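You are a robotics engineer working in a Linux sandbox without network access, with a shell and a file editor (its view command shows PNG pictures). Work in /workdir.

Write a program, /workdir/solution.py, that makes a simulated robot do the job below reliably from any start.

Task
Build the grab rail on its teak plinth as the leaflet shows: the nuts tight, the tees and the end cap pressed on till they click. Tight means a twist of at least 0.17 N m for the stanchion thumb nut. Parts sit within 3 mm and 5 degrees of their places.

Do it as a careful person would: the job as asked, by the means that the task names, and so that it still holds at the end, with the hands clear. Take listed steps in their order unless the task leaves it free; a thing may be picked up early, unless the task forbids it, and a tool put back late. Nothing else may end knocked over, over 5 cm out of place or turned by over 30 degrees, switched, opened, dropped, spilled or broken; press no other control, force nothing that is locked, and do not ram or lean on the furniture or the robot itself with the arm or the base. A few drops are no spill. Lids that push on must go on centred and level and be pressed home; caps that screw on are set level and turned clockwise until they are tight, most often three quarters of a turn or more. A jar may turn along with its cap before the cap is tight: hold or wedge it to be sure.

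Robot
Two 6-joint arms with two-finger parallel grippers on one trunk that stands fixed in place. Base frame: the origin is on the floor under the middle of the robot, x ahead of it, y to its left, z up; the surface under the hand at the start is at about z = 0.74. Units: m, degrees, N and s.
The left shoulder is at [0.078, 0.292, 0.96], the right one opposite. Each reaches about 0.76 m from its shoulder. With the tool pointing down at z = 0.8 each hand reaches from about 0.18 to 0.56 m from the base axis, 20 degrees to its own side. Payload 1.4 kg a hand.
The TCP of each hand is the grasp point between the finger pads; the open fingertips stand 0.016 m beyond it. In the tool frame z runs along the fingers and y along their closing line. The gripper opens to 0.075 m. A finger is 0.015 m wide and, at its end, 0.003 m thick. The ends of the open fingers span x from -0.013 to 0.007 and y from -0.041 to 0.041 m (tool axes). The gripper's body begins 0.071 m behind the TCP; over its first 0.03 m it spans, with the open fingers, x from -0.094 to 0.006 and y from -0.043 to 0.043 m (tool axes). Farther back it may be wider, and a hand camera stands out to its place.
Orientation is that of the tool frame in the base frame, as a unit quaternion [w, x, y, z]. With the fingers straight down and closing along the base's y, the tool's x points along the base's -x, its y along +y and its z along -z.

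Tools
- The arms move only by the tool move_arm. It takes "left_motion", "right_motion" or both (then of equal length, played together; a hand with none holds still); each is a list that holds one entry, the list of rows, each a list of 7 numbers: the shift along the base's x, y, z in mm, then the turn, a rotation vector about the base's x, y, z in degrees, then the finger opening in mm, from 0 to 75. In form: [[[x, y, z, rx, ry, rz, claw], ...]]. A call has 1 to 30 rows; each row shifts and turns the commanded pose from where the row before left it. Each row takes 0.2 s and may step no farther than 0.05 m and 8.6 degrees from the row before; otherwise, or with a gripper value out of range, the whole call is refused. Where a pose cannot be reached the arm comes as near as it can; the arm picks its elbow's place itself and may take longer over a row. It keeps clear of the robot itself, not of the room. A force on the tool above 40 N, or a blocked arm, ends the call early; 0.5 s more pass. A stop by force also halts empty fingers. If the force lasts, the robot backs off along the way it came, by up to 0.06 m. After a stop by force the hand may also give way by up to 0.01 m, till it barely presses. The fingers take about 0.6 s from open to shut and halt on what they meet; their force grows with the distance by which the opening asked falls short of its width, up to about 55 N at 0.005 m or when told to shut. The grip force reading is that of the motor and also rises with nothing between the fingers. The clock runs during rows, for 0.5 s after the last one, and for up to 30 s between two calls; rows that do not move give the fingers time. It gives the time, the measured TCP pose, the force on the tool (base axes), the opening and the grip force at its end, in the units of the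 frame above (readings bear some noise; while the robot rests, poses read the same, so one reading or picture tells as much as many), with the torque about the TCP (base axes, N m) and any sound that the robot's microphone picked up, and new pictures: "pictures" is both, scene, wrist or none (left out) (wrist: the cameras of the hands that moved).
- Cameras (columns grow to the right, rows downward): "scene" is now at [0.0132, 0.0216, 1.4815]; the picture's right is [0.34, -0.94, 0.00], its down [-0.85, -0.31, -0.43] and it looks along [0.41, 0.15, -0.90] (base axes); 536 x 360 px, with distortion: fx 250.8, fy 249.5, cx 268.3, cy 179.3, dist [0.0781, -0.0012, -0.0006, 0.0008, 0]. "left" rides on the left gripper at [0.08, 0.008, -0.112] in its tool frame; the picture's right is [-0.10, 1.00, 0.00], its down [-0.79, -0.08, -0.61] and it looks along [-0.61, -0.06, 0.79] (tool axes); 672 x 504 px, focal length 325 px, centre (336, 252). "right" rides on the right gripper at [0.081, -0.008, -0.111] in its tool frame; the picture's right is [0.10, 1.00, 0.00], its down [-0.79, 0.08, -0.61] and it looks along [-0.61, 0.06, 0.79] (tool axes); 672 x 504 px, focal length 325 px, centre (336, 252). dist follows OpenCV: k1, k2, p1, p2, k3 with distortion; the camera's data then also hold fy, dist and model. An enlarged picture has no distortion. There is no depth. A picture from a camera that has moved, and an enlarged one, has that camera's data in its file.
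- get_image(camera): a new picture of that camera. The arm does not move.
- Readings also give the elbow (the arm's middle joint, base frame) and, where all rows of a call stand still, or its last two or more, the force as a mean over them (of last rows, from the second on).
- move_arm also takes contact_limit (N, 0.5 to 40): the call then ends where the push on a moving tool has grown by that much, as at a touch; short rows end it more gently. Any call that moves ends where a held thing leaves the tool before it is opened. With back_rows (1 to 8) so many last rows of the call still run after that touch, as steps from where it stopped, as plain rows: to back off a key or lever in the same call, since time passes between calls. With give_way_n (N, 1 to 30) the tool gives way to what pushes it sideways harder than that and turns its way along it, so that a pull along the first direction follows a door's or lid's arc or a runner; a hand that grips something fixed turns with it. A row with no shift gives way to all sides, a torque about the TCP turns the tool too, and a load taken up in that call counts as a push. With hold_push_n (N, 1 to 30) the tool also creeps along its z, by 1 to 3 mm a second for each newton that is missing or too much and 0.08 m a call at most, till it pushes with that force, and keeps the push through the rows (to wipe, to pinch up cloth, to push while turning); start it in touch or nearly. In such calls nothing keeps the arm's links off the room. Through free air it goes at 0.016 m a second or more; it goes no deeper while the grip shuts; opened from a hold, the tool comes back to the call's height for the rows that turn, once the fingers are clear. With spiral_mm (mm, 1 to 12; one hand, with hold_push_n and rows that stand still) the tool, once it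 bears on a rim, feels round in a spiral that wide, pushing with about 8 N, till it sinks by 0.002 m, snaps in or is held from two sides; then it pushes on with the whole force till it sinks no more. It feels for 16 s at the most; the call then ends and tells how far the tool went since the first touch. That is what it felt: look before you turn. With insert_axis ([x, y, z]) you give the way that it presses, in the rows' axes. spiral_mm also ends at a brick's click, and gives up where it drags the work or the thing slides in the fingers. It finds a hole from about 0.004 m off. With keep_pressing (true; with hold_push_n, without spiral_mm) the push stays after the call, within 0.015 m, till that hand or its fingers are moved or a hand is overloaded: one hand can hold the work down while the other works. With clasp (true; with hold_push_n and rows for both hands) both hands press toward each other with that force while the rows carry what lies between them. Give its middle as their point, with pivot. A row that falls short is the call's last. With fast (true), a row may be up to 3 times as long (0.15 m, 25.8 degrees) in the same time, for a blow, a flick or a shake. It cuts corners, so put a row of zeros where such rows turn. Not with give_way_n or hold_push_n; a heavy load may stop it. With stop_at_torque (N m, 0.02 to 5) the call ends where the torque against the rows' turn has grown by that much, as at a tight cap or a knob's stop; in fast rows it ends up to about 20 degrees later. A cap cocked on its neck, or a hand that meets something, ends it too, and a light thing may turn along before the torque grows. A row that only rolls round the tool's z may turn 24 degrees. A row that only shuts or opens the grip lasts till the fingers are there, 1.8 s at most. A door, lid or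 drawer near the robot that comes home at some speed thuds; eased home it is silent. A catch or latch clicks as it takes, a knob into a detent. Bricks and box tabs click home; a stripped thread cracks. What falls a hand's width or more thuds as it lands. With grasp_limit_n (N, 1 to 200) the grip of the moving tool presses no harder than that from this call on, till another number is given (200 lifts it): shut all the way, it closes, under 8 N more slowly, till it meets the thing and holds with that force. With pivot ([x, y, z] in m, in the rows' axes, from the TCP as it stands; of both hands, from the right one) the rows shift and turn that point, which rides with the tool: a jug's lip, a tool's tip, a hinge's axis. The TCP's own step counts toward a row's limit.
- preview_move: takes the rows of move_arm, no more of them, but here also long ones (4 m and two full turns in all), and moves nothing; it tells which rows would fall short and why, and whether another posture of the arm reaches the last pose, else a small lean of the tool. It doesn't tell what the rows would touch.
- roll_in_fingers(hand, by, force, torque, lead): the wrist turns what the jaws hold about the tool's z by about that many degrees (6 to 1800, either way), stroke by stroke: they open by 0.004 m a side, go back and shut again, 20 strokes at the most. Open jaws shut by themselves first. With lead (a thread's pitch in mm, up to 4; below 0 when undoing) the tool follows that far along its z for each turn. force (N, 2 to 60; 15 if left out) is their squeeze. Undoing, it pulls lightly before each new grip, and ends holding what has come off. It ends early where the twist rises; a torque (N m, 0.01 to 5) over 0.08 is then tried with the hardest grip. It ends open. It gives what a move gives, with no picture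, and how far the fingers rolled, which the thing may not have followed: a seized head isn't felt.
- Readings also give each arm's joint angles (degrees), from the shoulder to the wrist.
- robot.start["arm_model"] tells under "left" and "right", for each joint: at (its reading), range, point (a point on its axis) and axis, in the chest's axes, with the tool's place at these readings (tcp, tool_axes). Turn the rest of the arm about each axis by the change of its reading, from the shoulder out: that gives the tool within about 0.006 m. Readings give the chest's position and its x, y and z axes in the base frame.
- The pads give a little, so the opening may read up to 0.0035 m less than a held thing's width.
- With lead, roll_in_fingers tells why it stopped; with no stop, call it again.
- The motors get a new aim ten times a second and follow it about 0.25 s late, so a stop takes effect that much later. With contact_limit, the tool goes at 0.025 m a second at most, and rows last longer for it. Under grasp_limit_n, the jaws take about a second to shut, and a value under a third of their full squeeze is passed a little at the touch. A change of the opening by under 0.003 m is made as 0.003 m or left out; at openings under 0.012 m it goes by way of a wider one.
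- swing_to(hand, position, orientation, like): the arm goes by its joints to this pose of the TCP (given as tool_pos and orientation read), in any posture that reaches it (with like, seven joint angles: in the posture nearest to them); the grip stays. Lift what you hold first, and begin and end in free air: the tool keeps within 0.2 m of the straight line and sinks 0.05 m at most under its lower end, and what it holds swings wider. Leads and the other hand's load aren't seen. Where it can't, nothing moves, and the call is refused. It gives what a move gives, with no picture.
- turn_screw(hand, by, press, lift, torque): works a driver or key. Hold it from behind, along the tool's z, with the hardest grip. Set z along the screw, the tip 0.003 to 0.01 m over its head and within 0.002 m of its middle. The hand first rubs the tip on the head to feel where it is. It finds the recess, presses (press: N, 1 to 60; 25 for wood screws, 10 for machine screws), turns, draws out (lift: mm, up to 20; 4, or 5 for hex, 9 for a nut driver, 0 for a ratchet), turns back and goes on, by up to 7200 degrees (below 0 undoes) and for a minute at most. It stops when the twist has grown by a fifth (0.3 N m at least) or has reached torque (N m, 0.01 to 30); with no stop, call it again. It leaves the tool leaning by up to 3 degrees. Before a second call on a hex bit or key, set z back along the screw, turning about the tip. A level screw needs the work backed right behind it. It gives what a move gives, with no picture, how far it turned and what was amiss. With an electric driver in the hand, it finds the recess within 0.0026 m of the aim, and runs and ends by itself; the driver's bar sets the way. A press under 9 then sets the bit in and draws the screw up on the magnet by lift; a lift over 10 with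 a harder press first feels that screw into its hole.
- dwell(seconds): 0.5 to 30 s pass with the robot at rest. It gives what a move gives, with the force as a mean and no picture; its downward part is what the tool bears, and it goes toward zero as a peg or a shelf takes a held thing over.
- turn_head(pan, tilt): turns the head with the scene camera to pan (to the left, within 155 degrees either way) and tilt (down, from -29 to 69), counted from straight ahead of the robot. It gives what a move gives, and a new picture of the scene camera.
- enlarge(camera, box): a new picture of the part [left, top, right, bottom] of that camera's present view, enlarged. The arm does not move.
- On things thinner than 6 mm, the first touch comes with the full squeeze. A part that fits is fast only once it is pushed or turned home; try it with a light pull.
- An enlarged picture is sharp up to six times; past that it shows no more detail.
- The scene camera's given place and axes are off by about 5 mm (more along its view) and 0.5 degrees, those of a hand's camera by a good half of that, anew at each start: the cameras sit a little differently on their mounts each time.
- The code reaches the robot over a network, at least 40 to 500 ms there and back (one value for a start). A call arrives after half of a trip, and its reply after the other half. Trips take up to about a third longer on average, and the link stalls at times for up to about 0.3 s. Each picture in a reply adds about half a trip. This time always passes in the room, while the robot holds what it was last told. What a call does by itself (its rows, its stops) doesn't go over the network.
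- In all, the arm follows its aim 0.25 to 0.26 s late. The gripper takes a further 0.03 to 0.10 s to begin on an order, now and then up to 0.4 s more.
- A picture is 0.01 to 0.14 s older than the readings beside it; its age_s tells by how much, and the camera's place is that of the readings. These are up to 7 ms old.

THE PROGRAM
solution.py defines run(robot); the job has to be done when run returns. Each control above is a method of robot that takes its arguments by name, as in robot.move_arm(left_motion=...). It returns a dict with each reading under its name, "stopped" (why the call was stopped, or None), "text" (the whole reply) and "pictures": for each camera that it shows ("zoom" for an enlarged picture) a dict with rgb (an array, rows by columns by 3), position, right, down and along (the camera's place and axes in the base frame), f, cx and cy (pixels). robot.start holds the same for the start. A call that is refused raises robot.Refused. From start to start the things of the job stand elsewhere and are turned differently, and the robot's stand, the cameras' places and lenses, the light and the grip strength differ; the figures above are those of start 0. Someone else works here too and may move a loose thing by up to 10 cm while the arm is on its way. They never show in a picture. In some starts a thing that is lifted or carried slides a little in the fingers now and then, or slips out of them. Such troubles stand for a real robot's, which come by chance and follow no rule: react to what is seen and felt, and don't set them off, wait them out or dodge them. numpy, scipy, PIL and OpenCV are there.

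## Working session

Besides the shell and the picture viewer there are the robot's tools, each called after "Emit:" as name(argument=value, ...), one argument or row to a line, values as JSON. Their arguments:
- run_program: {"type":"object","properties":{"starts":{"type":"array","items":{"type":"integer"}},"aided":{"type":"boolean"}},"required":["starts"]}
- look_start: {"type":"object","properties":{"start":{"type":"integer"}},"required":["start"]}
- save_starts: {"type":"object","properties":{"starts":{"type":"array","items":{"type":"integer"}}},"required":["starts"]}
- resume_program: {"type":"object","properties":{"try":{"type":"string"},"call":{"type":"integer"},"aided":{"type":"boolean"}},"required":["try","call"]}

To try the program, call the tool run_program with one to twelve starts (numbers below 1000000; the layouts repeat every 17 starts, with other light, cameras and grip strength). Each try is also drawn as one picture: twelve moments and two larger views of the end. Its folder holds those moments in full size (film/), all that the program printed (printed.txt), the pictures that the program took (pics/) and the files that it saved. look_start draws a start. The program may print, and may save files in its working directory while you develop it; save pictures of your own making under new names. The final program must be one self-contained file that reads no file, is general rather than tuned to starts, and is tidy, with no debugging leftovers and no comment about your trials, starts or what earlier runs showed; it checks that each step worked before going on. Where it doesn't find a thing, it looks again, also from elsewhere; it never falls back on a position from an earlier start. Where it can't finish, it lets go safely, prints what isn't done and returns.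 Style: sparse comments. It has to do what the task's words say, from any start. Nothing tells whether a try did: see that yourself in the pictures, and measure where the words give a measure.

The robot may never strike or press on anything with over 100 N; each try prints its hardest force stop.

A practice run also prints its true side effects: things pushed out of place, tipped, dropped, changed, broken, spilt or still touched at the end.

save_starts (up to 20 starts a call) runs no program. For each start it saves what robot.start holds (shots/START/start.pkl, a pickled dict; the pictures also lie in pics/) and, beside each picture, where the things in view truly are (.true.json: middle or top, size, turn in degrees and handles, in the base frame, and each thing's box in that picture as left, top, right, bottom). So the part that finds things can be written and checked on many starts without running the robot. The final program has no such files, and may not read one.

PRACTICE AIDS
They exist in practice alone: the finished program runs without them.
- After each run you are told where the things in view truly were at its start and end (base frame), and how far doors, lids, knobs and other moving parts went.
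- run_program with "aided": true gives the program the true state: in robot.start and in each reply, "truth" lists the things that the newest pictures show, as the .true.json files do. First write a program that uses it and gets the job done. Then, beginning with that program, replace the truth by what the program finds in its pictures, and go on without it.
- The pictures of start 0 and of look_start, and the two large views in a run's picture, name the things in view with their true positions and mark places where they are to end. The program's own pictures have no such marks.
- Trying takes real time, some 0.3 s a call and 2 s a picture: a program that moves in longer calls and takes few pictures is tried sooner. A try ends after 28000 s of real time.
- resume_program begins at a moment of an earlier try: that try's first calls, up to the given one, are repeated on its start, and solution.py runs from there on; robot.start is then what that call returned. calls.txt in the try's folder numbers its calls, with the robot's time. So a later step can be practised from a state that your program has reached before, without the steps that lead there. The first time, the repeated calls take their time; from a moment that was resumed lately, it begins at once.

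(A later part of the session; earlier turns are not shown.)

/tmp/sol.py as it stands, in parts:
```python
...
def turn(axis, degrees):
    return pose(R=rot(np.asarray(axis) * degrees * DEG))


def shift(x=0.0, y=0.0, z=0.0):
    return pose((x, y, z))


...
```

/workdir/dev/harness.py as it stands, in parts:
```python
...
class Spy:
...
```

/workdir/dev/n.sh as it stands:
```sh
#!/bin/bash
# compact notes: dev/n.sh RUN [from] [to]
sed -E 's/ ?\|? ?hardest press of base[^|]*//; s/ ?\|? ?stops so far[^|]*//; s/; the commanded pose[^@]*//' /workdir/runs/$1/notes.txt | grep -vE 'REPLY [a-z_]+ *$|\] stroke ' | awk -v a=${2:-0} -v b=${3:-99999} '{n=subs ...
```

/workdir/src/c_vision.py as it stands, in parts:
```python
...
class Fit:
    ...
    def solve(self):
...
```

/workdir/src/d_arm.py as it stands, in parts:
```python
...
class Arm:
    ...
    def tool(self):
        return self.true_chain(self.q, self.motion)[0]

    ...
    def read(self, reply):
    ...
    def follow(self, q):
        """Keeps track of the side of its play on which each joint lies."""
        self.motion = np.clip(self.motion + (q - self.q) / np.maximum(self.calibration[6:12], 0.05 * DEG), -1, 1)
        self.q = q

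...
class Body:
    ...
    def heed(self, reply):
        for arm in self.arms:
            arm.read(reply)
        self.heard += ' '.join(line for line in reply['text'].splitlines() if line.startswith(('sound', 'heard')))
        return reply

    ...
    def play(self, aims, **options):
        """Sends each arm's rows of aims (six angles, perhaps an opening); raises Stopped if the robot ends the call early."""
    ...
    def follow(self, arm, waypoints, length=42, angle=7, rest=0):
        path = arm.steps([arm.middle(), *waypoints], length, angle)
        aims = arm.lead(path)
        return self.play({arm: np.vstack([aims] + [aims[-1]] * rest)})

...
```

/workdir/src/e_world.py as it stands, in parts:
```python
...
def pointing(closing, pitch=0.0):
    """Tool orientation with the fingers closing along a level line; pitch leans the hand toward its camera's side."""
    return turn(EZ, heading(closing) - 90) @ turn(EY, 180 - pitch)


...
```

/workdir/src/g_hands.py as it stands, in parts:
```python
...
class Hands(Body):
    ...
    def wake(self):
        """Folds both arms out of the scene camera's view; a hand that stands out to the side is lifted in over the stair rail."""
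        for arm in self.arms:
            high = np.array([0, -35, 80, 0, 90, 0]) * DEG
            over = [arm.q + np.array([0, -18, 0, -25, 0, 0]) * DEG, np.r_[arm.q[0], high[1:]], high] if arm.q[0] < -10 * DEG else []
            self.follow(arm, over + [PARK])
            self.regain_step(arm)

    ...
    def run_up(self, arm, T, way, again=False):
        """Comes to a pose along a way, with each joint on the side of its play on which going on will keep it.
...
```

View /workdir/runs/058_start5/film.png

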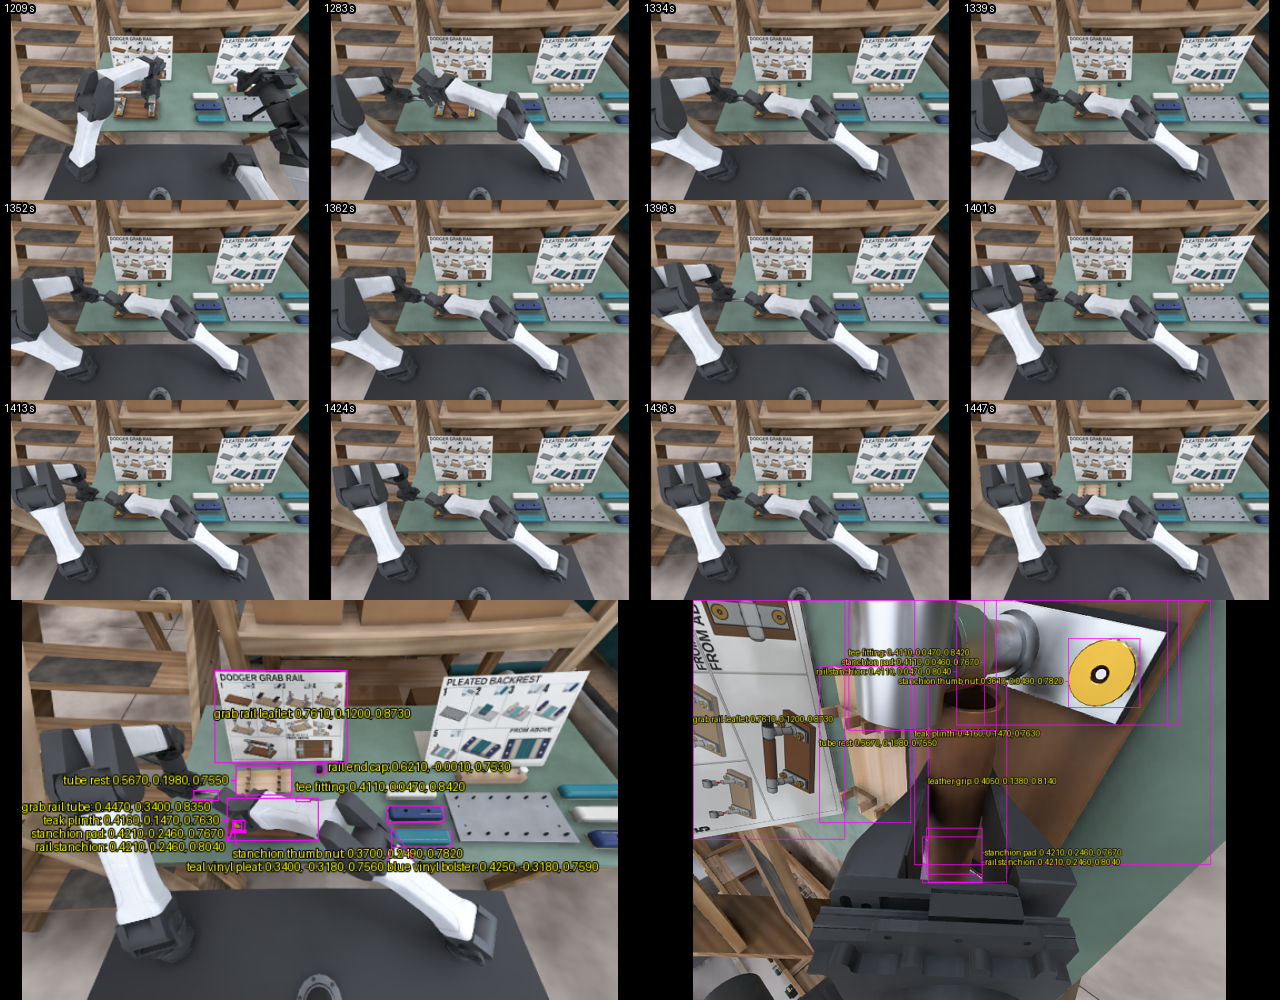

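```bash
cd /workdir && grep -n "" runs/058_start5/all.txt | sed -n '1,2000p' | awk -F'[][]' '{print}' | grep -E "^\S+\[(68[0-9]|69[0-9]|70[0-2]) " | cut -c1-190; echo; grep -E "TRUTH right grip|grip \[" runs/057_start5/all.txt runs/052_start5/all.txt | cut -c1-200
```

```text
155:[680 1293s]    fit grip share 0.76 n 94 [-0.5  0.1  0.4] [-0.   0.   0.2]
156:[680 1293s]    fit grip share 0.76 n 94 [0.5 0.1 0.4] [-0.   0.  -1.6]
157:[680 1293s]    fit grip share 0.76 n 94 [-1.5  1.1  0.4] [-0.   0.   0.2]
158:[681 1296s]    run 1 [-1.  -1.1 -0.4] [  9.  -1. -12.  12.   7.  15.]
159:[682 1296s]    fit grip share 0.74 n 105 [-0.7  0.9 -0.4] [-0.   0.1  0. ]
160:[682 1296s]    fit grip share 0.74 n 105 [ 0.3 -0.1 -0.4] [-0.   0.1 -1.8]
161:[682 1296s]    fit grip share 0.74 n 105 [ 0.3 -0.1 -0.4] [-0.   0.1  0. ]
162:[683 1299s] pick grip [-0.8  1.7  0.9] [0.1 1.1 1.3] [ 30.   38.1 106.4  32.2  91.2  -2. ]
163:[684 1301s]    run 2 [0.8 0.1 1.1] [ 9. 13. 11. 10. 15. 12.]
164:[684 1301s] pick again [0.8 0.1 1.1] [-0.7 -1.3  1.9]
165:[688 1310s]    fit plinth share 0.70 n 256 [1.4 0.3 1.5] [0.1 0.7 0.1]
166:[688 1310s]    fit grip share 0.91 n 90 [-1.4 -0.2  0.3] [-0.  -2.4  0.1]
167:[688 1310s]    TRUTH right grip rel [ 0.8  0.7 -2. ] plinth [ 9.6 -0.9  4.2] yaw 91
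168:[689 1314s]    run 1 [-1.1 -1.4 -3.4] [   5.   25. -105.  -42.   38.    2.]
169:[690 1314s]    fit plinth share 0.70 n 262 [ 1.3 -0.4  1.9] [0.1 0.4 0.1]
170:[690 1314s]    fit grip share 0.88 n 86 [-0.1  0.2  0.1] [ 0.  -0.1 -0.2]
171:[690 1314s]    TRUTH right grip rel [ 0.2  1.5 -2.5] plinth [10.2 -1.5  4.2] yaw 89
172:[690 1314s] line_up 0 [-0.8  0.8 33.8 -1.6  0.8 33.8] [-0.  -0.4 -0.3]
173:[691 1318s]    run 2 [-0.  -0.5 -2.4] [  3. -17. -18. -13.   3.  -8.]
174:[692 1318s]    fit plinth share 0.72 n 271 [ 0.8 -0.1  1.9] [0.1 0.3 0. ]
175:[692 1318s]    fit grip share 0.89 n 87 [ 0.   0.1 -0.1] [ 0.   0.  -0.1]
176:[692 1318s]    TRUTH right grip rel [-0.   1.5 -3.1] plinth [10.1 -1.4  4.2] yaw 89
177:[692 1318s] line_up 1 [ 0.6  0.8 35.3  0.7  0.8 35.1] [0.1 0.  0. ]
178:[694 1320s]    fit plinth share 0.71 n 259 [-0.1  0.8  1.1] [0.2 0.2 0. ]
179:[694 1320s]    fit grip share 0.85 n 83 [-0.  -0.3 -0. ] [ 0.  -0.   0.5]
180:[694 1320s]    TRUTH right grip rel [ 0.5  1.3 -2.4] plinth [ 9.5 -0.7  3.6] yaw 89
181:[695 1324s]    run 3 [ 0.1  0.  -0.1] [-1. -6.  7.  1. -7. -8.]
182:[696 1324s]    fit plinth share 0.72 n 286 [0.9 0.4 1.5] [0.1 0.1 0. ]
183:[696 1324s]    fit grip share 0.88 n 68 [-0.4 -0.1 -0.2] [-0.  -0.8  0.2]
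184:[696 1324s]    TRUTH right grip rel [-0.1  1.7 -1.6] plinth [10.3 -0.9  3.9] yaw 89
185:[696 1324s] grip [ 0.2  1.8 -0.5 -0.6  1.8  1.9] [1.2 1.7 1.2]
186:[697 1326s]    run 4 [-0.6  1.1  3. ] [ -7. -15. 108. 103.  17. -21.]
187:[698 1326s]    fit plinth share 0.70 n 276 [0.4 0.2 1.1] [0.1 0.1 0. ]
188:[698 1326s]    fit grip share 0.81 n 73 [0.2 0.  0. ] [-0.   0.3 -0. ]
189:[698 1326s]    fit grip share 0.81 n 73 [5.1 0.  0.2] [0.  0.3 0. ]
190:[698 1326s]    fit grip share 0.63 n 58 [ 4.4 -0.2 -1.5] [-0.   7.3  0.5]
191:[698 1326s]    fit grip share 0.47 n 42 [-3.4  0.4  1.9] [-0.  -5.  -0.6]
192:[698 1326s]    fit grip share 0.81 n 73 [ 5.1  0.1 -4.2] [ 0.   0.7 -0.1]
193:[698 1326s]    fit grip share 0.61 n 38 [ 3.4 -0.1 -5.5] [0.  4.7 1. ]
194:[698 1326s]    fit grip share 0.54 n 54 [ 3.   0.4 -1.8] [ 0.  -4.  -0.8]
195:[698 1326s]    fit grip share 0.61 n 54 [ 4.1  1.2 -3.6] [ 0.   2.2 -0.3]
196:[698 1326s]    fit grip share 0.52 n 33 [ 1.1 -0.5  0.8] [-0.   1.5 -1.2]
197:[698 1326s]    fit grip share 0.63 n 55 [ 4.6  1.3 -2.7] [ 0.  -6.7 -0.3]
198:[698 1326s]    fit grip share 0.82 n 73 [0.2 0.  0. ] [-0.   0.3 -0. ]
199:[698 1326s]    fit grip share 0.80 n 72 [0.1 0.  0. ] [-0.   9.1  0. ]
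200:[698 1326s]    fit grip share 0.82 n 73 [0.2 0.  0.3] [ 0.  -8.4 -0.1]
201:[698 1326s]    fit grip share 0.82 n 73 [ 0.1  0.1 -4.2] [ 0.   0.7 -0.1]
202:[698 1326s]    fit grip share 0.85 n 76 [-0.6  0.1 -4.3] [ 0.   9.5 -0.1]
203:[698 1326s]    fit grip share 0.83 n 74 [ 0.8  0.1 -4. ] [ 0.  -8.  -0.1]
204:[698 1326s]    fit grip share 0.81 n 73 [-0.   0.2 -8.5] [ 0.   0.9 -0.1]
205:[698 1326s]    fit grip share 0.53 n 29 [-2.2 -0.4  0. ] [-0.   2.7 -1.1]
206:[698 1326s]    fit grip share 0.85 n 74 [ 1.6  0.2 -8.3] [ 0.  -7.3 -0.3]
207:[698 1326s]    fit grip share 0.57 n 43 [0.9 0.1 0.3] [ 0.   2.  -0.3]
208:[698 1326s]    fit grip share 0.68 n 40 [-0.7 -0.3 -1.4] [0.  4.7 1. ]
209:[698 1326s]    fit grip share 0.72 n 61 [-3.1  0.4  1.3] [-0.  -4.3 -0.8]
210:[698 1326s]    fit grip share 0.78 n 57 [ 3.5  0.2 -4.3] [ 0.   1.9 -0.2]
211:[698 1326s]    fit grip share 0.62 n 36 [-0.8 -0.1 -5.3] [0.  6.1 0.8]
212:[698 1326s]    fit grip share 0.74 n 63 [-2.4  0.4 -3.4] [ 0.  -4.2 -0.8]
213:[698 1326s]    fit grip share 0.47 n 32 [ 1.4 -0.1 -2.3] [ 0.  -0.  -1.3]
214:[698 1326s]    fit grip share 0.51 n 28 [ 1.3 -0.6  0.8] [-0.   2.  -1.2]
215:[698 1326s]    fit grip share 0.59 n 54 [ 0.1  1.2 -4.6] [ 0.   1.2 -2. ]
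216:[698 1326s]    TRUTH right grip rel [-0.4  1.4 -1.9] plinth [10.  -1.1  3.5] yaw 89
217:[698 1326s] grip [0.  2.5 3.4 0.7 2.5 3.4] [2.9 5.3 0.2]
218:[699 1329s]    run 5 [-0.6  0.4 -1.8] [-11. -24.   2. -10. -16. -22.]
219:[700 1329s]    fit plinth share 0.71 n 287 [0.2 0.2 1.2] [0.1 0.1 0. ]
220:[700 1329s]    fit grip share 0.86 n 66 [-0.3 -0.  -0.2] [-0.  -0.5  0.1]
221:[700 1329s]    TRUTH right grip rel [-0.1  1.6 -1.2] plinth [ 9.8 -1.   3.6] yaw 89
222:[700 1329s] grip [-0.   1.7 -1.6 -0.4  1.7 -0.1] [3.3 6.5 0.2]
223:[701 1332s]    run 6 [-1.  -0.9 -2.3] [ -5. -27.   9.  36.   3.  -5.]
224:[702 1332s]    fit plinth share 0.72 n 291 [0.6 0.4 1.2] [ 0.1 -0.1  0. ]
225:[702 1332s]    fit grip share 0.89 n 65 [ 0.2 -0.  -0.3] [-0.   0.1 -0. ]
226:[702 1332s]    TRUTH right grip rel [-0.5  0.6 -1.5] plinth [10.2 -0.8  3.5] yaw 89
227:[702 1332s] grip [-0.6  0.7 -0.9 -0.4  0.7 -1.5] [ 1.9  3.9 -0.5]

runs/057_start5/all.txt:[638 1229s] pick grip [ 0.2 -0.3  1.6] [-7.1  1.4  0.1] [  8.1  69.   46.4  57.4  87.8 101.9]
runs/057_start5/all.txt:[743 1377s] pick grip [-0.7  1.9 -0.1] [-2.3 -0.2  0.9] [ 31.3  35.6 111.1  25.4  92.3   3.6]
runs/057_start5/all.txt:[747 1385s]    TRUTH right grip rel [ 1.1  1.2 -2.8] plinth [10.6 -1.7  3.9] yaw 94
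runs/057_start5/all.txt:[749 1388s]    TRUTH right grip rel [ 0.9  1.1 -3.6] plinth [ 9.9 -1.2  3.9] yaw 93
runs/057_start5/all.txt:[751 1392s]    TRUTH right grip rel [ 2.7  1.3 -5.6] plinth [8.5 0.5 3.5] yaw 92
runs/057_start5/all.txt:[753 1394s]    TRUTH right grip rel [ 2.2  0.9 -5.5] plinth [ 9.2 -0.6  3.7] yaw 91
runs/057_start5/all.txt:[753 1394s] grip [-0.3 -0.1 -0.2 -1.3 -0.1 -0.2] [ 0.5 -1.6  0.4]
runs/057_start5/all.txt:[755 1397s]    TRUTH right grip rel [ 2.3  0.6 -4.8] plinth [ 9.4 -0.5  3.4] yaw 90
runs/057_start5/all.txt:[755 1397s] grip [-0.4 -0.4 -0.3 -1.  -0.4 -0.7] [-0.6 -4.6  0.1]
runs/052_start5/all.txt:[12 15s]    part grip [np.float64(0.39)]
runs/052_start5/all.txt:[208 369s]    part grip [np.float64(0.39)]
runs/052_start5/all.txt:[309 583s]    part grip [np.float64(0.41)]
runs/052_start5/all.txt:[323 604s]    part grip [np.float64(0.35)]
runs/052_start5/all.txt:[586 1143s]    part grip [np.float64(0.43)]
runs/052_start5/all.txt:[600 1161s]    part grip [np.float64(0.37)]
runs/052_start5/all.txt:[638 1229s] pick grip [ 1.  -0.3  2.9] [-5.6  0.3  1.4] [  8.   68.7  46.8  57.   87.6 101.8]
runs/052_start5/all.txt:[697 1342s] pick grip [-1.6  2.5  1.1] [ 0.4 -0.3  0.9] [ 30.2  38.7 105.5  32.8  91.2  -2.5]
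runs/052_start5/all.txt:[702 1366s]    TRUTH right grip rel [ 1.   0.8 -3.8] plinth [ 8.6 -0.4  4.1] yaw 91
runs/052_start5/all.txt:[704 1369s]    TRUTH right grip rel [ 1.1  1.1 -4.1] plinth [ 9.9 -1.3  4.1] yaw 91
runs/052_start5/all.txt:[706 1372s]    TRUTH right grip rel [ 1.6  1.1 -4.3] plinth [ 9.7 -1.   3.9] yaw 90
runs/052_start5/all.txt:[708 1374s]    TRUTH right grip rel [ 1.9  0.9 -4.3] plinth [8.9 0.1 3.4] yaw 90
runs/052_start5/all.txt:[710 1377s]    TRUTH right grip rel [ 1.5  1.1 -4. ] plinth [ 9.5 -0.8  3.3] yaw 91
runs/052_start5/all.txt:[710 1377s] grip [-0.8  2.1  2.9 -0.5  2.1  3.8] [2.7 3.9 1.6]
runs/052_start5/all.txt:[712 1379s]    TRUTH right grip rel [ 2.1  1.4 -4.3] plinth [ 9.5 -0.3  3.3] yaw 91
runs/052_start5/all.txt:[712 1379s] grip [ 1.2 -0.5  1.   1.2 -0.5  1. ] [-1.1 -3.   0.6]
```

```bash
cd /workdir && ls runs/058_start5 | head -30; sed -n '695,716p' runs/058_start5/calls.txt | cut -c1-260; ls runs/058_start5/pics | sed -n '1,200p' | tr '\n' ' '; cat dev/off.py | head -70
```

```text
all.txt
calls.txt
film
film.png
fits
lag.txt
notes.txt
pics
printed.txt
solution.py
695 1323.5 s move_arm
696 1323.6 s get_image
697 1326.0 s move_arm
698 1326.1 s get_image
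699 1329.4 s move_arm
700 1329.5 s get_image
701 1331.9 s move_arm
702 1332.0 s get_image
703 1333.7 s move_arm
704 1333.8 s get_image
705 1335.2 s move_arm
706 1335.3 s get_image
707 1337.2 s move_arm
708 1337.2 s get_image
709 1339.1 s move_arm
710 1339.2 s get_image
711 1340.7 s move_arm
712 1340.8 s get_image
713 1347.6 s move_arm
714 1349.5 s move_arm
715 1349.6 s get_image
716 1351.4 s move_arm
688_left.json 688_left.png 690_left.json 690_left.png 692_left.json 692_left.png 694_left.json 694_left.png 705_left.json 705_left.png 707_left.json 707_left.png 709_left.json 709_left.png 716_right.json 716_right.png 717_zoom.json 717_zoom.png 720_right.json 720_right.png 721_zoom.json 721_zoom.png 723_right.json 723_right.png 724_zoom.json 724_zoom.png 726_right.json 726_right.png 727_zoom.json 727_zoom.png 729_scene.json 729_scene.png 731_scene.json 731_scene.png 733_scene.json 733_scene.png 735_scene.json 735_scene.png 737_right.json 737_right.png 739_right.json 739_right.png 741_right.json 741_right.png 747_right.json 747_right.png 749_right.json 749_right.png 751_right.json 751_right.png 753_right.json 753_right.png 755_right.json 755_right.png 757_right.json 757_right.png 759_right.json 759_right.png 761_right.json 761_right.png 763_scene.json 763_scene.png 765_scene.json 765_scene.png 767_scene.json 767_scene.png 769_scene.json 769_scene.png 771_scene.json 771_scene.png 774_scene.json 774_scene.png 776_scene.json 776_scene.png 778_scene.json 778_scene.png 781_scene.json 781_scene.png 783_scene.json 783_scene.png 785_scene.json 785_scene.png 787_scene.json 787_scene.png 793_left.json 793_left.png 794_zoom.json 794_zoom.png 800_scene.json 800_scene.png 802_scene.json 802_scene.png 804_scene.json 804_scene.png 806_scene.json 806_scene.png 809_scene.json 809_scene.png 811_scene.json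 811_scene.png 813_scene.json 813_scene.png 816_scene.json 816_scene.png 818_scene.json 818_scene.png 820_scene.json 820_scene.png 823_scene.json 823_scene.png 825_scene.json 825_scene.png 827_scene.json 827_scene.png 830_scene.json 830_scene.png 832_scene.json 832_scene.png # offline world from a saved start
exec(open('/workdir/dev/v.py').read())
sys.path.insert(0,'/workdir/dev'); from lay import things as lay_things
_h=open('/workdir/dev/harness.py').read(); exec(_h[_h.index('NAMES='):_h.index('class Spy')])
def note(*a): pass
def lag_log(*a): pass
class Dummy:
    def __init__(s,st): s.start=st
def offline(s):
    st=pickle.load(open(f'/workdir/shots/{s}/start.pkl','rb')); h=Hands(Dummy(st))
    T={}
    for k in (s,s+17):
        for t in lay_things(k): T[t['name'],tuple(np.round(t['centre'],2))]=t
    h.world.things=[Thing(NAMES[t['name']],truth_pose(t)) for t in T.values() if t['name'] in NAMES]
    for t in T.values():
        if t['name'].startswith(('teal','blue')):
            c=np.array(t['centre'])[:2]-(.085*t['name'].startswith('blue'),0); h.world.corner=c-(.07,-.813)
            h.world.clutter=[Shape([Solid(box((c[0]/MM-35,c[0]/MM+205),(c[1]/MM-88,c[1]/MM+88),(740,778)))])]
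    if not h.world.all('rest'): h.world.things.append(Thing('rest',h.world.all('grip')[0].pose@shift(-.029,0,-.029)))
    if not h.world.all('leaflet'): h.world.things.append(Thing('leaflet',h.world.all('rest')[0].pose@shift(.2,.04,0)))
    for a in h.arms: a.q=PARK.copy(); a.aim=PARK.copy(); a.width=75
    return h
def mount(h,names):
    for name,z in (('pad',23),('stanchion',31),('tee',RAIL_HEIGHT)):
        if name in names:
            h.world.things=[t for t in h.world.things if t.name!=name]
            for side in SIDES:
                t=Thing(name,FLAT); t.seat=shift(0,side*.1,z*MM); h.world.things.append(t)
    h.world.settle()
def load(path):
    class U(pickle.Unpickler):
        def persistent_load(s,k): return KINDS[k[6:]] if k.startswith('KINDS:') else globals()[k]
    return U(open('/workdir/runs/'+path,'rb')).load()[1]
def built(s,names=('pad','stanchion','tee')):
    h=offline(s); h.__class__=Job; w=h.world
    if w.plinth.pose[0,3]<.29:
        dx=min(.298,w.all('rest')[0].pose[0,3]-.052-.072+.03)-w.plinth.pose[0,3]; w.plinth.pose=pose((w.plinth.pose[0,3]+dx,w.plinth.pose[1,3],TABLE))
        for n in('rest','tube','grip'): w.all(n)[0].pose[0,3]+=.02
    w.all('leaflet')[0].pose=pose((w.corner[0]+.47,w.plinth.pose[1,3]+.0,TABLE))
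    w.things=[t for t in w.things if t.name!='nut']
    mount(h,names); return h
def replay(h,run,pic):
    """Puts the arm where a saved picture was taken; gives its view."""
    j=json.load(open(f'/workdir/runs/{run}/pics/{pic}.json')); j['rgb']=np.array(Image.open(f'/workdir/runs/{run}/pics/{pic}.png').convert('RGB')); v=View(j)
    a=h.left if 'left' in pic else h.right; c=a.calibration; a.calibration=c*0; a.q=a.solve(v.pose@inv(a.mount)); a.calibration=c; a.motion=np.zeros(6); v.pose=a.camera(); return a,v
def pic_of(run,call):
    calls=[l.split() for l in open(f'/workdir/runs/{run}/calls.txt')]; calls=[int(c[0]) for c in calls if len(c)>3 and c[3] in('get_image','enlarge','turn_head')]
    files=sorted((f.split('/')[-1][:-4] for f in glob.glob(f'/workdir/runs/{run}/pics/*.png')),key=lambda f:int(f.split('_')[0]))
    return files[len(files)-len(calls)+calls.index(call)]
def view_of(run,call):
    pic=pic_of(run,call); j=json.load(open(f'/workdir/runs/{run}/pics/{pic}.json')); j['rgb']=np.array(Image.open(f'/workdir/runs/{run}/pics/{pic}.png').convert('RGB')); return View(j)
def crop(v,box,s,fits=()):
    im=cv2.resize(v.rgb.astype(np.uint8)[box[1]:box[3],box[0]:box[2]],None,fx=s,fy=s,interpolation=cv2.INTER_CUBIC)
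    for fit in fits:
        uv=v.project(apply(fit.seen,fit.points)); e=fit.errors(fit.x)
        for p,ee,ww in zip(uv,e,fit.weight):
            cv2.circle(im,tuple((((p-box[:2]+.5)*s-.5)*16).astype(int)),28,(0,255,0) if ww>.3 and abs(ee)<2*fit.scale else (255,0,255),-1,cv2.LINE_AA,4)
    return im
```

```bash
cd /workdir && cat > solution.py <<'E'
import glob,traceback
for _f in sorted(glob.glob('/workdir/src/*.py'))+['/workdir/dev/harness.py']: exec(compile(open(_f).read(),_f,'exec'))
np.set_printoptions(precision=2)
def run(robot):
    global SPY
    SPY=robot=Spy(robot); h=Job(robot); h.wake(); a,b=h.right,h.left
    T=shift(.40,0.0,.93)@turn(EZ,60)@pointing(EY,20)
    h.follow(a,[a.solve(shift(z=.05)@T)])
    def show(k): print(k,gap(T,a.tool())[:3]/MM,'aim-q',(a.aim-a.q)/DEG,'F',a.force)
    for way in (-EZ,EZ):
        for again in (False,True): h.run_up(a,T,way,again); show('run')
        for k in range(2): h.heed(robot.dwell(seconds=2)); show('dwell')
        for k in range(4):
            h.follow(b,[PARK+np.array([0,3,0,0,0,0])*DEG*(k%2)]); show('other moved')
        h.play({a:a.aim[None]}); show('own still row')
        h.follow(b,[PARK+np.array([0,3,0,0,0,0])*DEG]); show('other moved')
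        h.heed(robot.dwell(seconds=10)); show('dwell')
E
```

```text
(no output)
```

Emit:
run_program(
  starts=[5],
  aided=true,
)

```text
start 5: the program ran to its end; ended at 68 s after 28 calls; force stops 0; side effects: none; picture: runs/059_start5/film.png
truly, at the start (base frame, m): teak plinth middle [0.416, 0.147, 0.763], turned -92.0 degrees; stanchion pad middle [0.372, 0.343, 0.744], turned -85.0 degrees; rail stanchion middle [0.418, 0.409, 0.773], turned -92.0 degrees; stanchion pad middle [0.394, -0.058, 0.744], turned -96.0 degrees; rail stanchion middle [0.362, -0.162, 0.773], turned -108.0 degrees; leather grip middle [0.595, 0.199, 0.769], turned -177.0 degrees; grab rail tube middle [0.536, 0.205, 0.764], turned -177.0 degrees; tee fitting middle [0.535, 0.419, 0.755], turned 106.0 degrees; tee fitting middle [0.504, -0.145, 0.755], turned 104.0 degrees; stanchion thumb nut middle [0.6, 0.457, 0.747], turned -71.0 degrees; stanchion thumb nut middle [0.584, -0.238, 0.747], turned 161.0 degrees; stanchion thumb nut middle [0.609, -0.067, 0.747], turned 150.0 degrees; rail end cap middle [0.621, -0.001, 0.753], turned -137.0 degrees; teal vinyl pleat middle [0.34, -0.318, 0.756], turned 0.0 degrees; blue vinyl bolster middle [0.425, -0.318, 0.759], turned 0.0 degrees; white vinyl pleat middle [0.51, -0.318, 0.756], turned 0.0 degrees
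truly, at the end (base frame, m): teak plinth middle [0.416, 0.147, 0.763], turned -92.0 degrees; stanchion pad middle [0.372, 0.343, 0.744], turned -85.0 degrees; rail stanchion middle [0.418, 0.409, 0.773], turned -92.0 degrees; stanchion pad middle [0.394, -0.058, 0.744], turned -96.0 degrees; rail stanchion middle [0.362, -0.162, 0.773], turned -108.0 degrees; leather grip middle [0.595, 0.199, 0.769], turned -177.0 degrees; grab rail tube middle [0.536, 0.205, 0.764], turned -177.0 degrees; tee fitting middle [0.535, 0.419, 0.755], turned 106.0 degrees; tee fitting middle [0.504, -0.145, 0.755], turned 104.0 degrees; stanchion thumb nut middle [0.653, 0.401, 0.747], turned 117.0 degrees; stanchion thumb nut middle [0.6, 0.457, 0.747], turned -71.0 degrees; stanchion thumb nut middle [0.584, -0.238, 0.747], turned 161.0 degrees; stanchion thumb nut middle [0.609, -0.067, 0.747], turned 150.0 degrees; rail end cap middle [0.621, -0.001, 0.753], turned -137.0 degrees; tube rest middle [0.566, 0.198, 0.755], turned -87.0 degrees; blue vinyl bolster middle [0.425, -0.318, 0.759], turned 0.0 degrees
run [-0.1  -0.34 -1.42] aim-q [ 0.25  0.61  0.09 -0.09  0.43  0.41] F [0.6 0.5 1.6]
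run [-0.35  0.9   0.22] aim-q [ 0.14  0.63  0.18 -0.06  0.43  0.19] F [-2.8 -2.8 -0.6]
dwell [-0.42  0.98  0.22] aim-q [ 0.12  0.63  0.18 -0.06  0.43  0.19] F [-0.7 -1.2  0.5]
dwell [-0.55  0.93 -0.01] aim-q [ 0.11  0.61  0.17 -0.08  0.4   0.19] F [-0.3 -0.6 -0.2]
other moved [-0.62  0.93 -0.01] aim-q [ 0.1   0.61  0.16 -0.09  0.4   0.18] F [-0.5 -1.1  0.4]
other moved [-0.63  0.93 -0.09] aim-q [ 0.1   0.61  0.16 -0.08  0.4   0.18] F [-1.2 -1.2 -0.1]
other moved [-0.69  0.94 -0.13] aim-q [ 0.1   0.63  0.11 -0.05  0.41  0.18] F [-1.2 -1.6  0.4]
other moved [-0.77  0.95 -0.21] aim-q [ 0.09  0.62  0.1  -0.05  0.41  0.18] F [-0.7 -1.6  0.2]
own still row [-0.77  0.95 -0.21] aim-q [ 0.09  0.62  0.1  -0.05  0.41  0.18] F [-1.1 -1.7  0.3]
other moved [-0.72  0.99 -0.39] aim-q [ 0.09  0.59  0.13 -0.06  0.41  0.18] F [-1.  -0.9 -0.2]
dwell [-0.87  1.11 -0.91] aim-q [ 0.05  0.54  0.08 -0.01  0.36  0.15] F [-1.2 -1.2  1. ]
run [-0.4  -1.   -3.43] aim-q [ 0.28 -1.08 -0.35  0.13  0.41  0.42] F [ 0.5 -0.1 -1.3]
run [ 0.18 -0.45 -1.82] aim-q [ 0.32 -1.3  -0.17 -0.    0.47  0.49] F [ 0.6 -0.2 -2.6]
dwell [ 0.43 -0.3  -0.81] aim-q [ 0.33 -1.18 -0.15  0.03  0.45  0.5 ] F [ 1.   0.4 -2.5]
dwell [ 0.48 -0.25 -0.43] aim-q [ 0.32 -1.16 -0.11  0.    0.45  0.49] F [ 0.8 -0.6 -0.4]
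other moved [ 0.56 -0.19 -0.34] aim-q [ 0.33 -1.15 -0.09  0.01  0.49  0.49] F [ 0.6  0.1 -2.2]
other moved [ 0.56 -0.18 -0.26] aim-q [ 0.33 -1.15 -0.09  0.01  0.49  0.49] F [ 0.4 -0.1 -2.3]
other moved [ 0.53 -0.02 -0.02] aim-q [ 0.31 -1.13 -0.07  0.01  0.5   0.48] F [ 0.7  0.2 -1.7]
other moved [ 0.54 -0.02  0.06] aim-q [ 0.31 -1.12 -0.07  0.    0.5   0.48] F [-0.2 -0.1 -1.9]
own still row [ 0.54 -0.02  0.14] aim-q [ 0.31 -1.11 -0.06 -0.    0.5   0.48] F [ 0.2 -0.6 -2.1]
other moved [0.53 0.06 0.22] aim-q [ 0.3  -1.11 -0.05 -0.    0.5   0.47] F [ 1.1  0.1 -1.6]
dwell [0.46 0.56 1.44] aim-q [ 0.25 -0.99  0.02 -0.02  0.47  0.48] F [ 1.2  0.7 -0.7]
```

```bash
cd /workdir && cat runs/059_start5/printed.txt
```

```text
run [-0.1  -0.34 -1.42] aim-q [ 0.25  0.61  0.09 -0.09  0.43  0.41] F [0.6 0.5 1.6]
run [-0.35  0.9   0.22] aim-q [ 0.14  0.63  0.18 -0.06  0.43  0.19] F [-2.8 -2.8 -0.6]
dwell [-0.42  0.98  0.22] aim-q [ 0.12  0.63  0.18 -0.06  0.43  0.19] F [-0.7 -1.2  0.5]
dwell [-0.55  0.93 -0.01] aim-q [ 0.11  0.61  0.17 -0.08  0.4   0.19] F [-0.3 -0.6 -0.2]
other moved [-0.62  0.93 -0.01] aim-q [ 0.1   0.61  0.16 -0.09  0.4   0.18] F [-0.5 -1.1  0.4]
other moved [-0.63  0.93 -0.09] aim-q [ 0.1   0.61  0.16 -0.08  0.4   0.18] F [-1.2 -1.2 -0.1]
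other moved [-0.69  0.94 -0.13] aim-q [ 0.1   0.63  0.11 -0.05  0.41  0.18] F [-1.2 -1.6  0.4]
other moved [-0.77  0.95 -0.21] aim-q [ 0.09  0.62  0.1  -0.05  0.41  0.18] F [-0.7 -1.6  0.2]
own still row [-0.77  0.95 -0.21] aim-q [ 0.09  0.62  0.1  -0.05  0.41  0.18] F [-1.1 -1.7  0.3]
other moved [-0.72  0.99 -0.39] aim-q [ 0.09  0.59  0.13 -0.06  0.41  0.18] F [-1.  -0.9 -0.2]
dwell [-0.87  1.11 -0.91] aim-q [ 0.05  0.54  0.08 -0.01  0.36  0.15] F [-1.2 -1.2  1. ]
run [-0.4  -1.   -3.43] aim-q [ 0.28 -1.08 -0.35  0.13  0.41  0.42] F [ 0.5 -0.1 -1.3]
run [ 0.18 -0.45 -1.82] aim-q [ 0.32 -1.3  -0.17 -0.    0.47  0.49] F [ 0.6 -0.2 -2.6]
dwell [ 0.43 -0.3  -0.81] aim-q [ 0.33 -1.18 -0.15  0.03  0.45  0.5 ] F [ 1.   0.4 -2.5]
dwell [ 0.48 -0.25 -0.43] aim-q [ 0.32 -1.16 -0.11  0.    0.45  0.49] F [ 0.8 -0.6 -0.4]
other moved [ 0.56 -0.19 -0.34] aim-q [ 0.33 -1.15 -0.09  0.01  0.49  0.49] F [ 0.6  0.1 -2.2]
other moved [ 0.56 -0.18 -0.26] aim-q [ 0.33 -1.15 -0.09  0.01  0.49  0.49] F [ 0.4 -0.1 -2.3]
other moved [ 0.53 -0.02 -0.02] aim-q [ 0.31 -1.13 -0.07  0.01  0.5   0.48] F [ 0.7  0.2 -1.7]
other moved [ 0.54 -0.02  0.06] aim-q [ 0.31 -1.12 -0.07  0.    0.5   0.48] F [-0.2 -0.1 -1.9]
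own still row [ 0.54 -0.02  0.14] aim-q [ 0.31 -1.11 -0.06 -0.    0.5   0.48] F [ 0.2 -0.6 -2.1]
other moved [0.53 0.06 0.22] aim-q [ 0.3  -1.11 -0.05 -0.    0.5   0.47] F [ 1.1  0.1 -1.6]
dwell [0.46 0.56 1.44] aim-q [ 0.25 -0.99  0.02 -0.02  0.47  0.48] F [ 1.2  0.7 -0.7]
```

```bash
cd /workdir && grep -E "^\[(72[6-9]|73[0-9]|74[0-2]) " runs/058_start5/all.txt | cut -c1-190; sed -n '727,742p' runs/058_start5/calls.txt; tail -3 runs/058_start5/lag.txt;  W=200 dev/n.sh 057_start5 | sed -n '/hold\|grip \[/,$p' | head -70
```

```text
[726 1364s]   truth (array([ 10., 198.,  89.]), -7.0, 89, 'plinth', array([416., 147., 763.]), -93.0, 'grip', array([-7., -4., 70.]))
[727 1365s] shove 309 312.1 [ 0.4  2.9 -0.2  0.4 -0.   0.6] [ 3.8  2.7 -2.9] [-3.  -2.7 -1.6]
[728 1365s]   truth (array([ 10., 193.,  88.]), -8.0, 89, 'plinth', array([416., 147., 763.]), -93.0, 'grip', array([-7., -4., 70.]))
[731 1369s] retake [-0. 10.  3.] [ 0. -0. -1.] [-0.  1. -0.] 159.60574697267486
[734 1384s]    fit plinth share 0.39 n 38 [ 0.3  0.7 -0.7] [ 0.1  0.  -0.1]
[734 1384s]    fit plinth share 0.48 n 47 [ 2.8 -4.   1.4] [-0.1  0.1  0.1]
[735 1384s]    fit share 0.71 n 132 [ -1.3  -4.5 -12.6] [-0.1  0.1  1.1]
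[735 1384s]    fit share 0.72 n 133 [ -1.3  -4.5 -12.5] [-0.2  0.  -1.8]
[735 1384s]    fit share 0.20 n 35 [-2.5 -0.7 -0.1] [-0.  -0.  -1.5]
[736 1388s]    run 1 [  8.5   3.1 -25.1] [ -23. -401.   67. -332.  -67.  -56.]
[737 1391s]    run 2 [ 1.2  1.7 -6.5] [  11.  -50.  -78. -168.  -18.   23.]
[740 1396s] shove 301 310.1 [  4.6   8.7 -24.6   1.2  -0.1  -0.6] [ 2.5  3.4 -1.1] [-1.  -1.5 -1.3]
[741 1396s]   truth (array([ 11., 193.,  79.]), -65.0, 84, 'plinth', array([416., 147., 763.]), -93.0, 'grip', array([-4., -4., 71.]))
[742 1398s] shove 292 308.8 [  4.9  18.  -10.4   2.9  -0.1  -0.4] [0.8 5.  2.2] [-1.3 -1.1 -0.8]
727 1365.2 s move_arm
728 1365.2 s get_image
729 1366.3 s move_arm
730 1367.7 s move_arm
731 1368.9 s move_arm
732 1381.4 s move_arm
733 1383.8 s move_arm
734 1383.9 s get_image
735 1385.2 s enlarge
736 1387.9 s move_arm
737 1390.6 s move_arm
738 1392.4 s move_arm
739 1393.4 s move_arm
740 1395.8 s move_arm
741 1395.9 s get_image
742 1397.7 s move_arm
r grip 6 61.829 61.797 48.912 49.026 125.461 -35.405 1.0 1.0 1.0 -1.0 1.0 1.0 0.197 0.346 -0.039 -0.6 0.741 0.16
l - 1 -18.878 40.778 84.201 60.818 88.381 -112.107 1.0 1.0 1.0 -1.0 1.0 1.0 0.012 -3.413 1.09 2.954 -0.23 -0.216
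l - 2 -19.212 37.263 85.647 62.459 87.893 -112.894 1.0 1.0 1.0 -1.0 1.0 1.0 0.183 -2.764 0.122 3.688 -0.22 0.174
[638 1229s] pick grip [ 0.2 -0.3  1.6] [-7.1  1.4  0.1] [  8.1  69.   46.4  57.4  87.8 101.9]
[653 1260s] pick tube [ 1.5 -1.3  2. ] [0.1 0.  1.9] [  9.7  66.1  49.9  70.1 100.5 104.8]
[654 1262s] pick again [-0.2 -0.6  0.6] [-2.1 -0.5  1.9]
[660 1273s] CHECKPOINT w660 660
[664 1278s] CHECKPOINT w664 664
[667 1281s] CHECKPOINT w667 667
[670 1284s] CHECKPOINT w670 670
[670 1284s] line_up 0 [0.2 6.6 1.1 0.4 6.6 0.4] [ 1.  -0.3  0.3]
[673 1288s] CHECKPOINT w673 673
[673 1288s] line_up 1 [1.  7.  0.8 1.4 7.  0.3] [0.7 0.3 0.6]
[676 1292s] CHECKPOINT w676 676
[676 1292s] line_up 2 [-4.   5.9  3.5 -4.2  5.9  3.6] [-0.1  0.  -0.2]
[679 1295s] CHECKPOINT w679 679
[679 1295s] line_up 3 [-1.9  6.1  0.4 -1.8  6.1  0.1] [ 0.4 -0.1  0.1]
[680 1298s] shove 372 379.2 [-0.6  7.3  0.5  1.  -0.   0.7] [ 1.7  2.1 -3. ] [-2.6 -2.7  0.3]
[681 1298s]   truth (array([ 15., 261.,  86.]), 4.0, 91, 'plinth', array([416., 147., 763.]), -93.0, 'grip', array([ -34., -257.,   -7.]))
[683 1306s] shove 368 378.4 [ 0.7 10.5  2.3  1.5 -0.1  1.2] [ 3.1  5.8 -1.7] [-2.6 -2.9  0.5]
[684 1306s]   truth (array([ 15., 260.,  88.]), 7.0, 92, 'plinth', array([416., 147., 763.]), -93.0, 'grip', array([ -34., -257.,   -7.]))
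[689 1312s] CHECKPOINT w689 689
[692 1315s] CHECKPOINT w692 692
[695 1318s] CHECKPOINT w695 695
[695 1318s] line_up 0 [ 8.1  6.8 -3.2  7.8  6.8 -3.4] [ 0.3  0.  -0.4]
[698 1322s] CHECKPOINT w698 698
[698 1322s] line_up 1 [-4.2  4.9  3.7 -4.   4.9  3.4] [ 0.5 -0.1  0.2]
[701 1325s] CHECKPOINT w701 701
[701 1325s] line_up 2 [-3.5  6.9  3.5 -2.6  6.9  2.9] [0.9 0.2 1.2]
[704 1329s] CHECKPOINT w704 704
[704 1329s] line_up 3 [ 3.8  6.5 -5.4  3.4  6.5 -5.3] [-0.2 -0.1 -0.5]
[705 1332s] shove 372 374.1 [ 0.7  2.   0.1  0.5 -0.   0.3] [ 3.6  3.3 -3.8] [-4.4 -5.2 -1.5]
[706 1332s]   truth (array([ 11., 259.,  89.]), 3.0, 91, 'plinth', array([416., 147., 763.]), -93.0, 'grip', array([ -34., -257.,   -7.]))
[707 1333s] shove 368 372.8 [ 0.   4.8  1.1  0.5 -0.   0.3] [ 2.7  2.4 -2.1] [-4.1 -4.6 -0.8]
[708 1333s]   truth (array([ 10., 257.,  91.]), 3.0, 91, 'plinth', array([416., 147., 763.]), -93.0, 'grip', array([ -34., -257.,   -7.]))
[713 1339s] CHECKPOINT w713 713
[716 1342s] CHECKPOINT w716 716
[719 1347s] CHECKPOINT w719 719
[719 1347s] line_up 0 [ 7.4 12.5 -4.9  5.9 12.4 -3.7] [-1.6  0.  -2.2]
[722 1350s] CHECKPOINT w722 722
[722 1350s] line_up 1 [-1.5  8.1  1.8 -0.4  8.1  1.2] [ 1.  -0.   1.6]
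[725 1354s] CHECKPOINT w725 725
[725 1354s] line_up 2 [ 1.5  7.9 -1.8  1.7  7.9 -1.9] [ 0.1 -0.1  0.2]
[728 1359s] CHECKPOINT w728 728
[728 1359s] line_up 3 [-3.7  3.4  2.7 -3.8  3.4  2.5] [ 0.3 -0.  -0.1]
[729 1362s] shove 372 368.1 [-1.3 -3.8  0.3 -0.2  0.  -0.5] [ 3.   2.2 -2.6] [-2.8 -3.1  0.4]
[730 1362s]   truth (array([ 12., 236.,  87.]), -8.0, 89, 'plinth', array([416., 147., 763.]), -93.0, 'grip', array([ -34., -257.,   -7.]))
[731 1363s] shove 368 368.0 [-1.2  0.1  0.1 -0.3  0.  -0.4] [ 1.1  2.3 -1.8] [-3.6 -3.9 -1.1]
[732 1363s]   truth (array([ 12., 236.,  86.]), -8.0, 89, 'plinth', array([416., 147., 763.]), -93.0, 'grip', array([ -34., -257.,   -7.]))
[733 1364s] shove 360 356.7 [-1.4 -3.2 -1.1 -0.7  0.  -0.4] [ 3.6  2.4 -1.8] [-3.4 -3.2 -1. ]
[734 1364s]   truth (array([ 12., 224.,  85.]), -12.0, 88, 'plinth', array([416., 147., 763.]), -93.0, 'grip', array([ -34., -257.,   -7.]))
[735 1366s] shove 352 350.6 [-0.3 -1.4 -0.4 -0.1  0.  -0.8] [-0.4  2.3 -2.2] [-2.2 -3.3  0.2]
[736 1366s]   truth (array([ 12., 218.,  86.]), -12.0, 88, 'plinth', array([416., 147., 763.]), -93.0, 'grip', array([ -34., -257.,   -7.]))
[743 1377s] pick grip [-0.7  1.9 -0.1] [-2.3 -0.2  0.9] [ 31.3  35.6 111.1  25.4  92.3   3.6]
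[749 1388s] line_up 0 [ 0.8  0.3 35.5  0.6  0.3 35.8] [-0.1 -0.7 -0.1]
[753 1394s] grip [-0.3 -0.1 -0.2 -1.3 -0.1 -0.2] [ 0.5 -1.6  0.4]
[755 1397s] grip [-0.4 -0.4 -0.3 -1.  -0.4 -0.7] [-0.6 -4.6  0.1]
[756 1399s] shove 337 343.8 [-1.6  6.4  0.2  1.5 -0.1  0.3] [ 0.8  4.7 -2.3] [-0.7 -1.8  1.1]
[757 1399s]   truth (array([ 10., 214.,  88.]), -5.0, 90, 'plinth', array([416., 147., 763.]), -93.0, 'grip', array([-3., -4., 91.]))
[758 1401s] shove 326 342.3 [-3.5 16.2  1.2  2.9 -0.1  1.6] [ 0.2  7.4 -1.6] [-0.5 -1.8  0.8]
[759 1401s]   truth (array([  8., 214.,  89.]), -1.0, 90, 'plinth', array([416., 147., 763.]), -93.0, 'grip', array([-3., -4., 91.]))
[760 1403s] shove 324 342.2 [-4.  18.2  1.4  3.4 -0.1  1.9] [-2.1  6.3 -0.7] [-0.9 -2.   1.5]
[761 1403s]   truth (array([  7., 214.,  90.]), 0.0, 90, 'plinth', array([416., 147., 763.]), -93.0, 'grip', array([-3., -4., 91.]))
[762 1404s] shove 344 343.8 [-2.8 -0.4 -2.9  1.1 -0.1  0.5] [-3.1 -1.4 -3. ] [-0.4 -0.9  0.7]
[763 1404s]   truth (array([ 10., 212.,  85.]), -16.0, 88, 'plinth', array([416., 147., 763.]), -93.0, 'grip', array([-3., -4., 91.]))
[765 1412s] shove 327 324.3 [-1.9 -3.  -2.1 -0.1  0.  -0.4] [ 1.5  1.2 -6.3] [-2.6 -4.4  0.6]
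[766 1412s]   truth (array([ 10., 194.,  85.]), -20.0, 88, 'plinth', array([416., 147., 763.]), -93.0, 'grip', array([-1., -4., 90.]))
[767 1414s] shove 320 319.2 [-0.6 -0.8  0.7  0.2 -0.  -0.5] [ 2.1  1.  -4.6] [-2.4 -4.  -0.5]
[768 1414s]   truth (array([ 10., 188.,  87.]), -16.0, 88, 'plinth', array([416., 147., 763.]), -93.0, 'grip', array([-1., -4., 90.]))
[771 1417s] retake [-0. 10.  3.] [ 0. -0. -1.] [-0.  1. -0.] 166.4960040191416
[779 1450s] shove 311 313.9 [ 1.1  2.4 -4.1  1.  -0.  -0.1] [ 3.6  2.4 -1.4] [-0.6 -1.5 -0.2]
[780 1450s]   truth (array([  8., 181.,  85.]), -36.0, 88, 'plinth', array([416., 147., 763.]), -93.0, 'grip', array([-1., -4., 91.]))
[781 1452s] shove 300 302.0 [-0.1  1.6 -1.6  0.5 -0.   0.2] [ 3.4  1.4 -1.5] [-1.5 -2.9  0.8]
```

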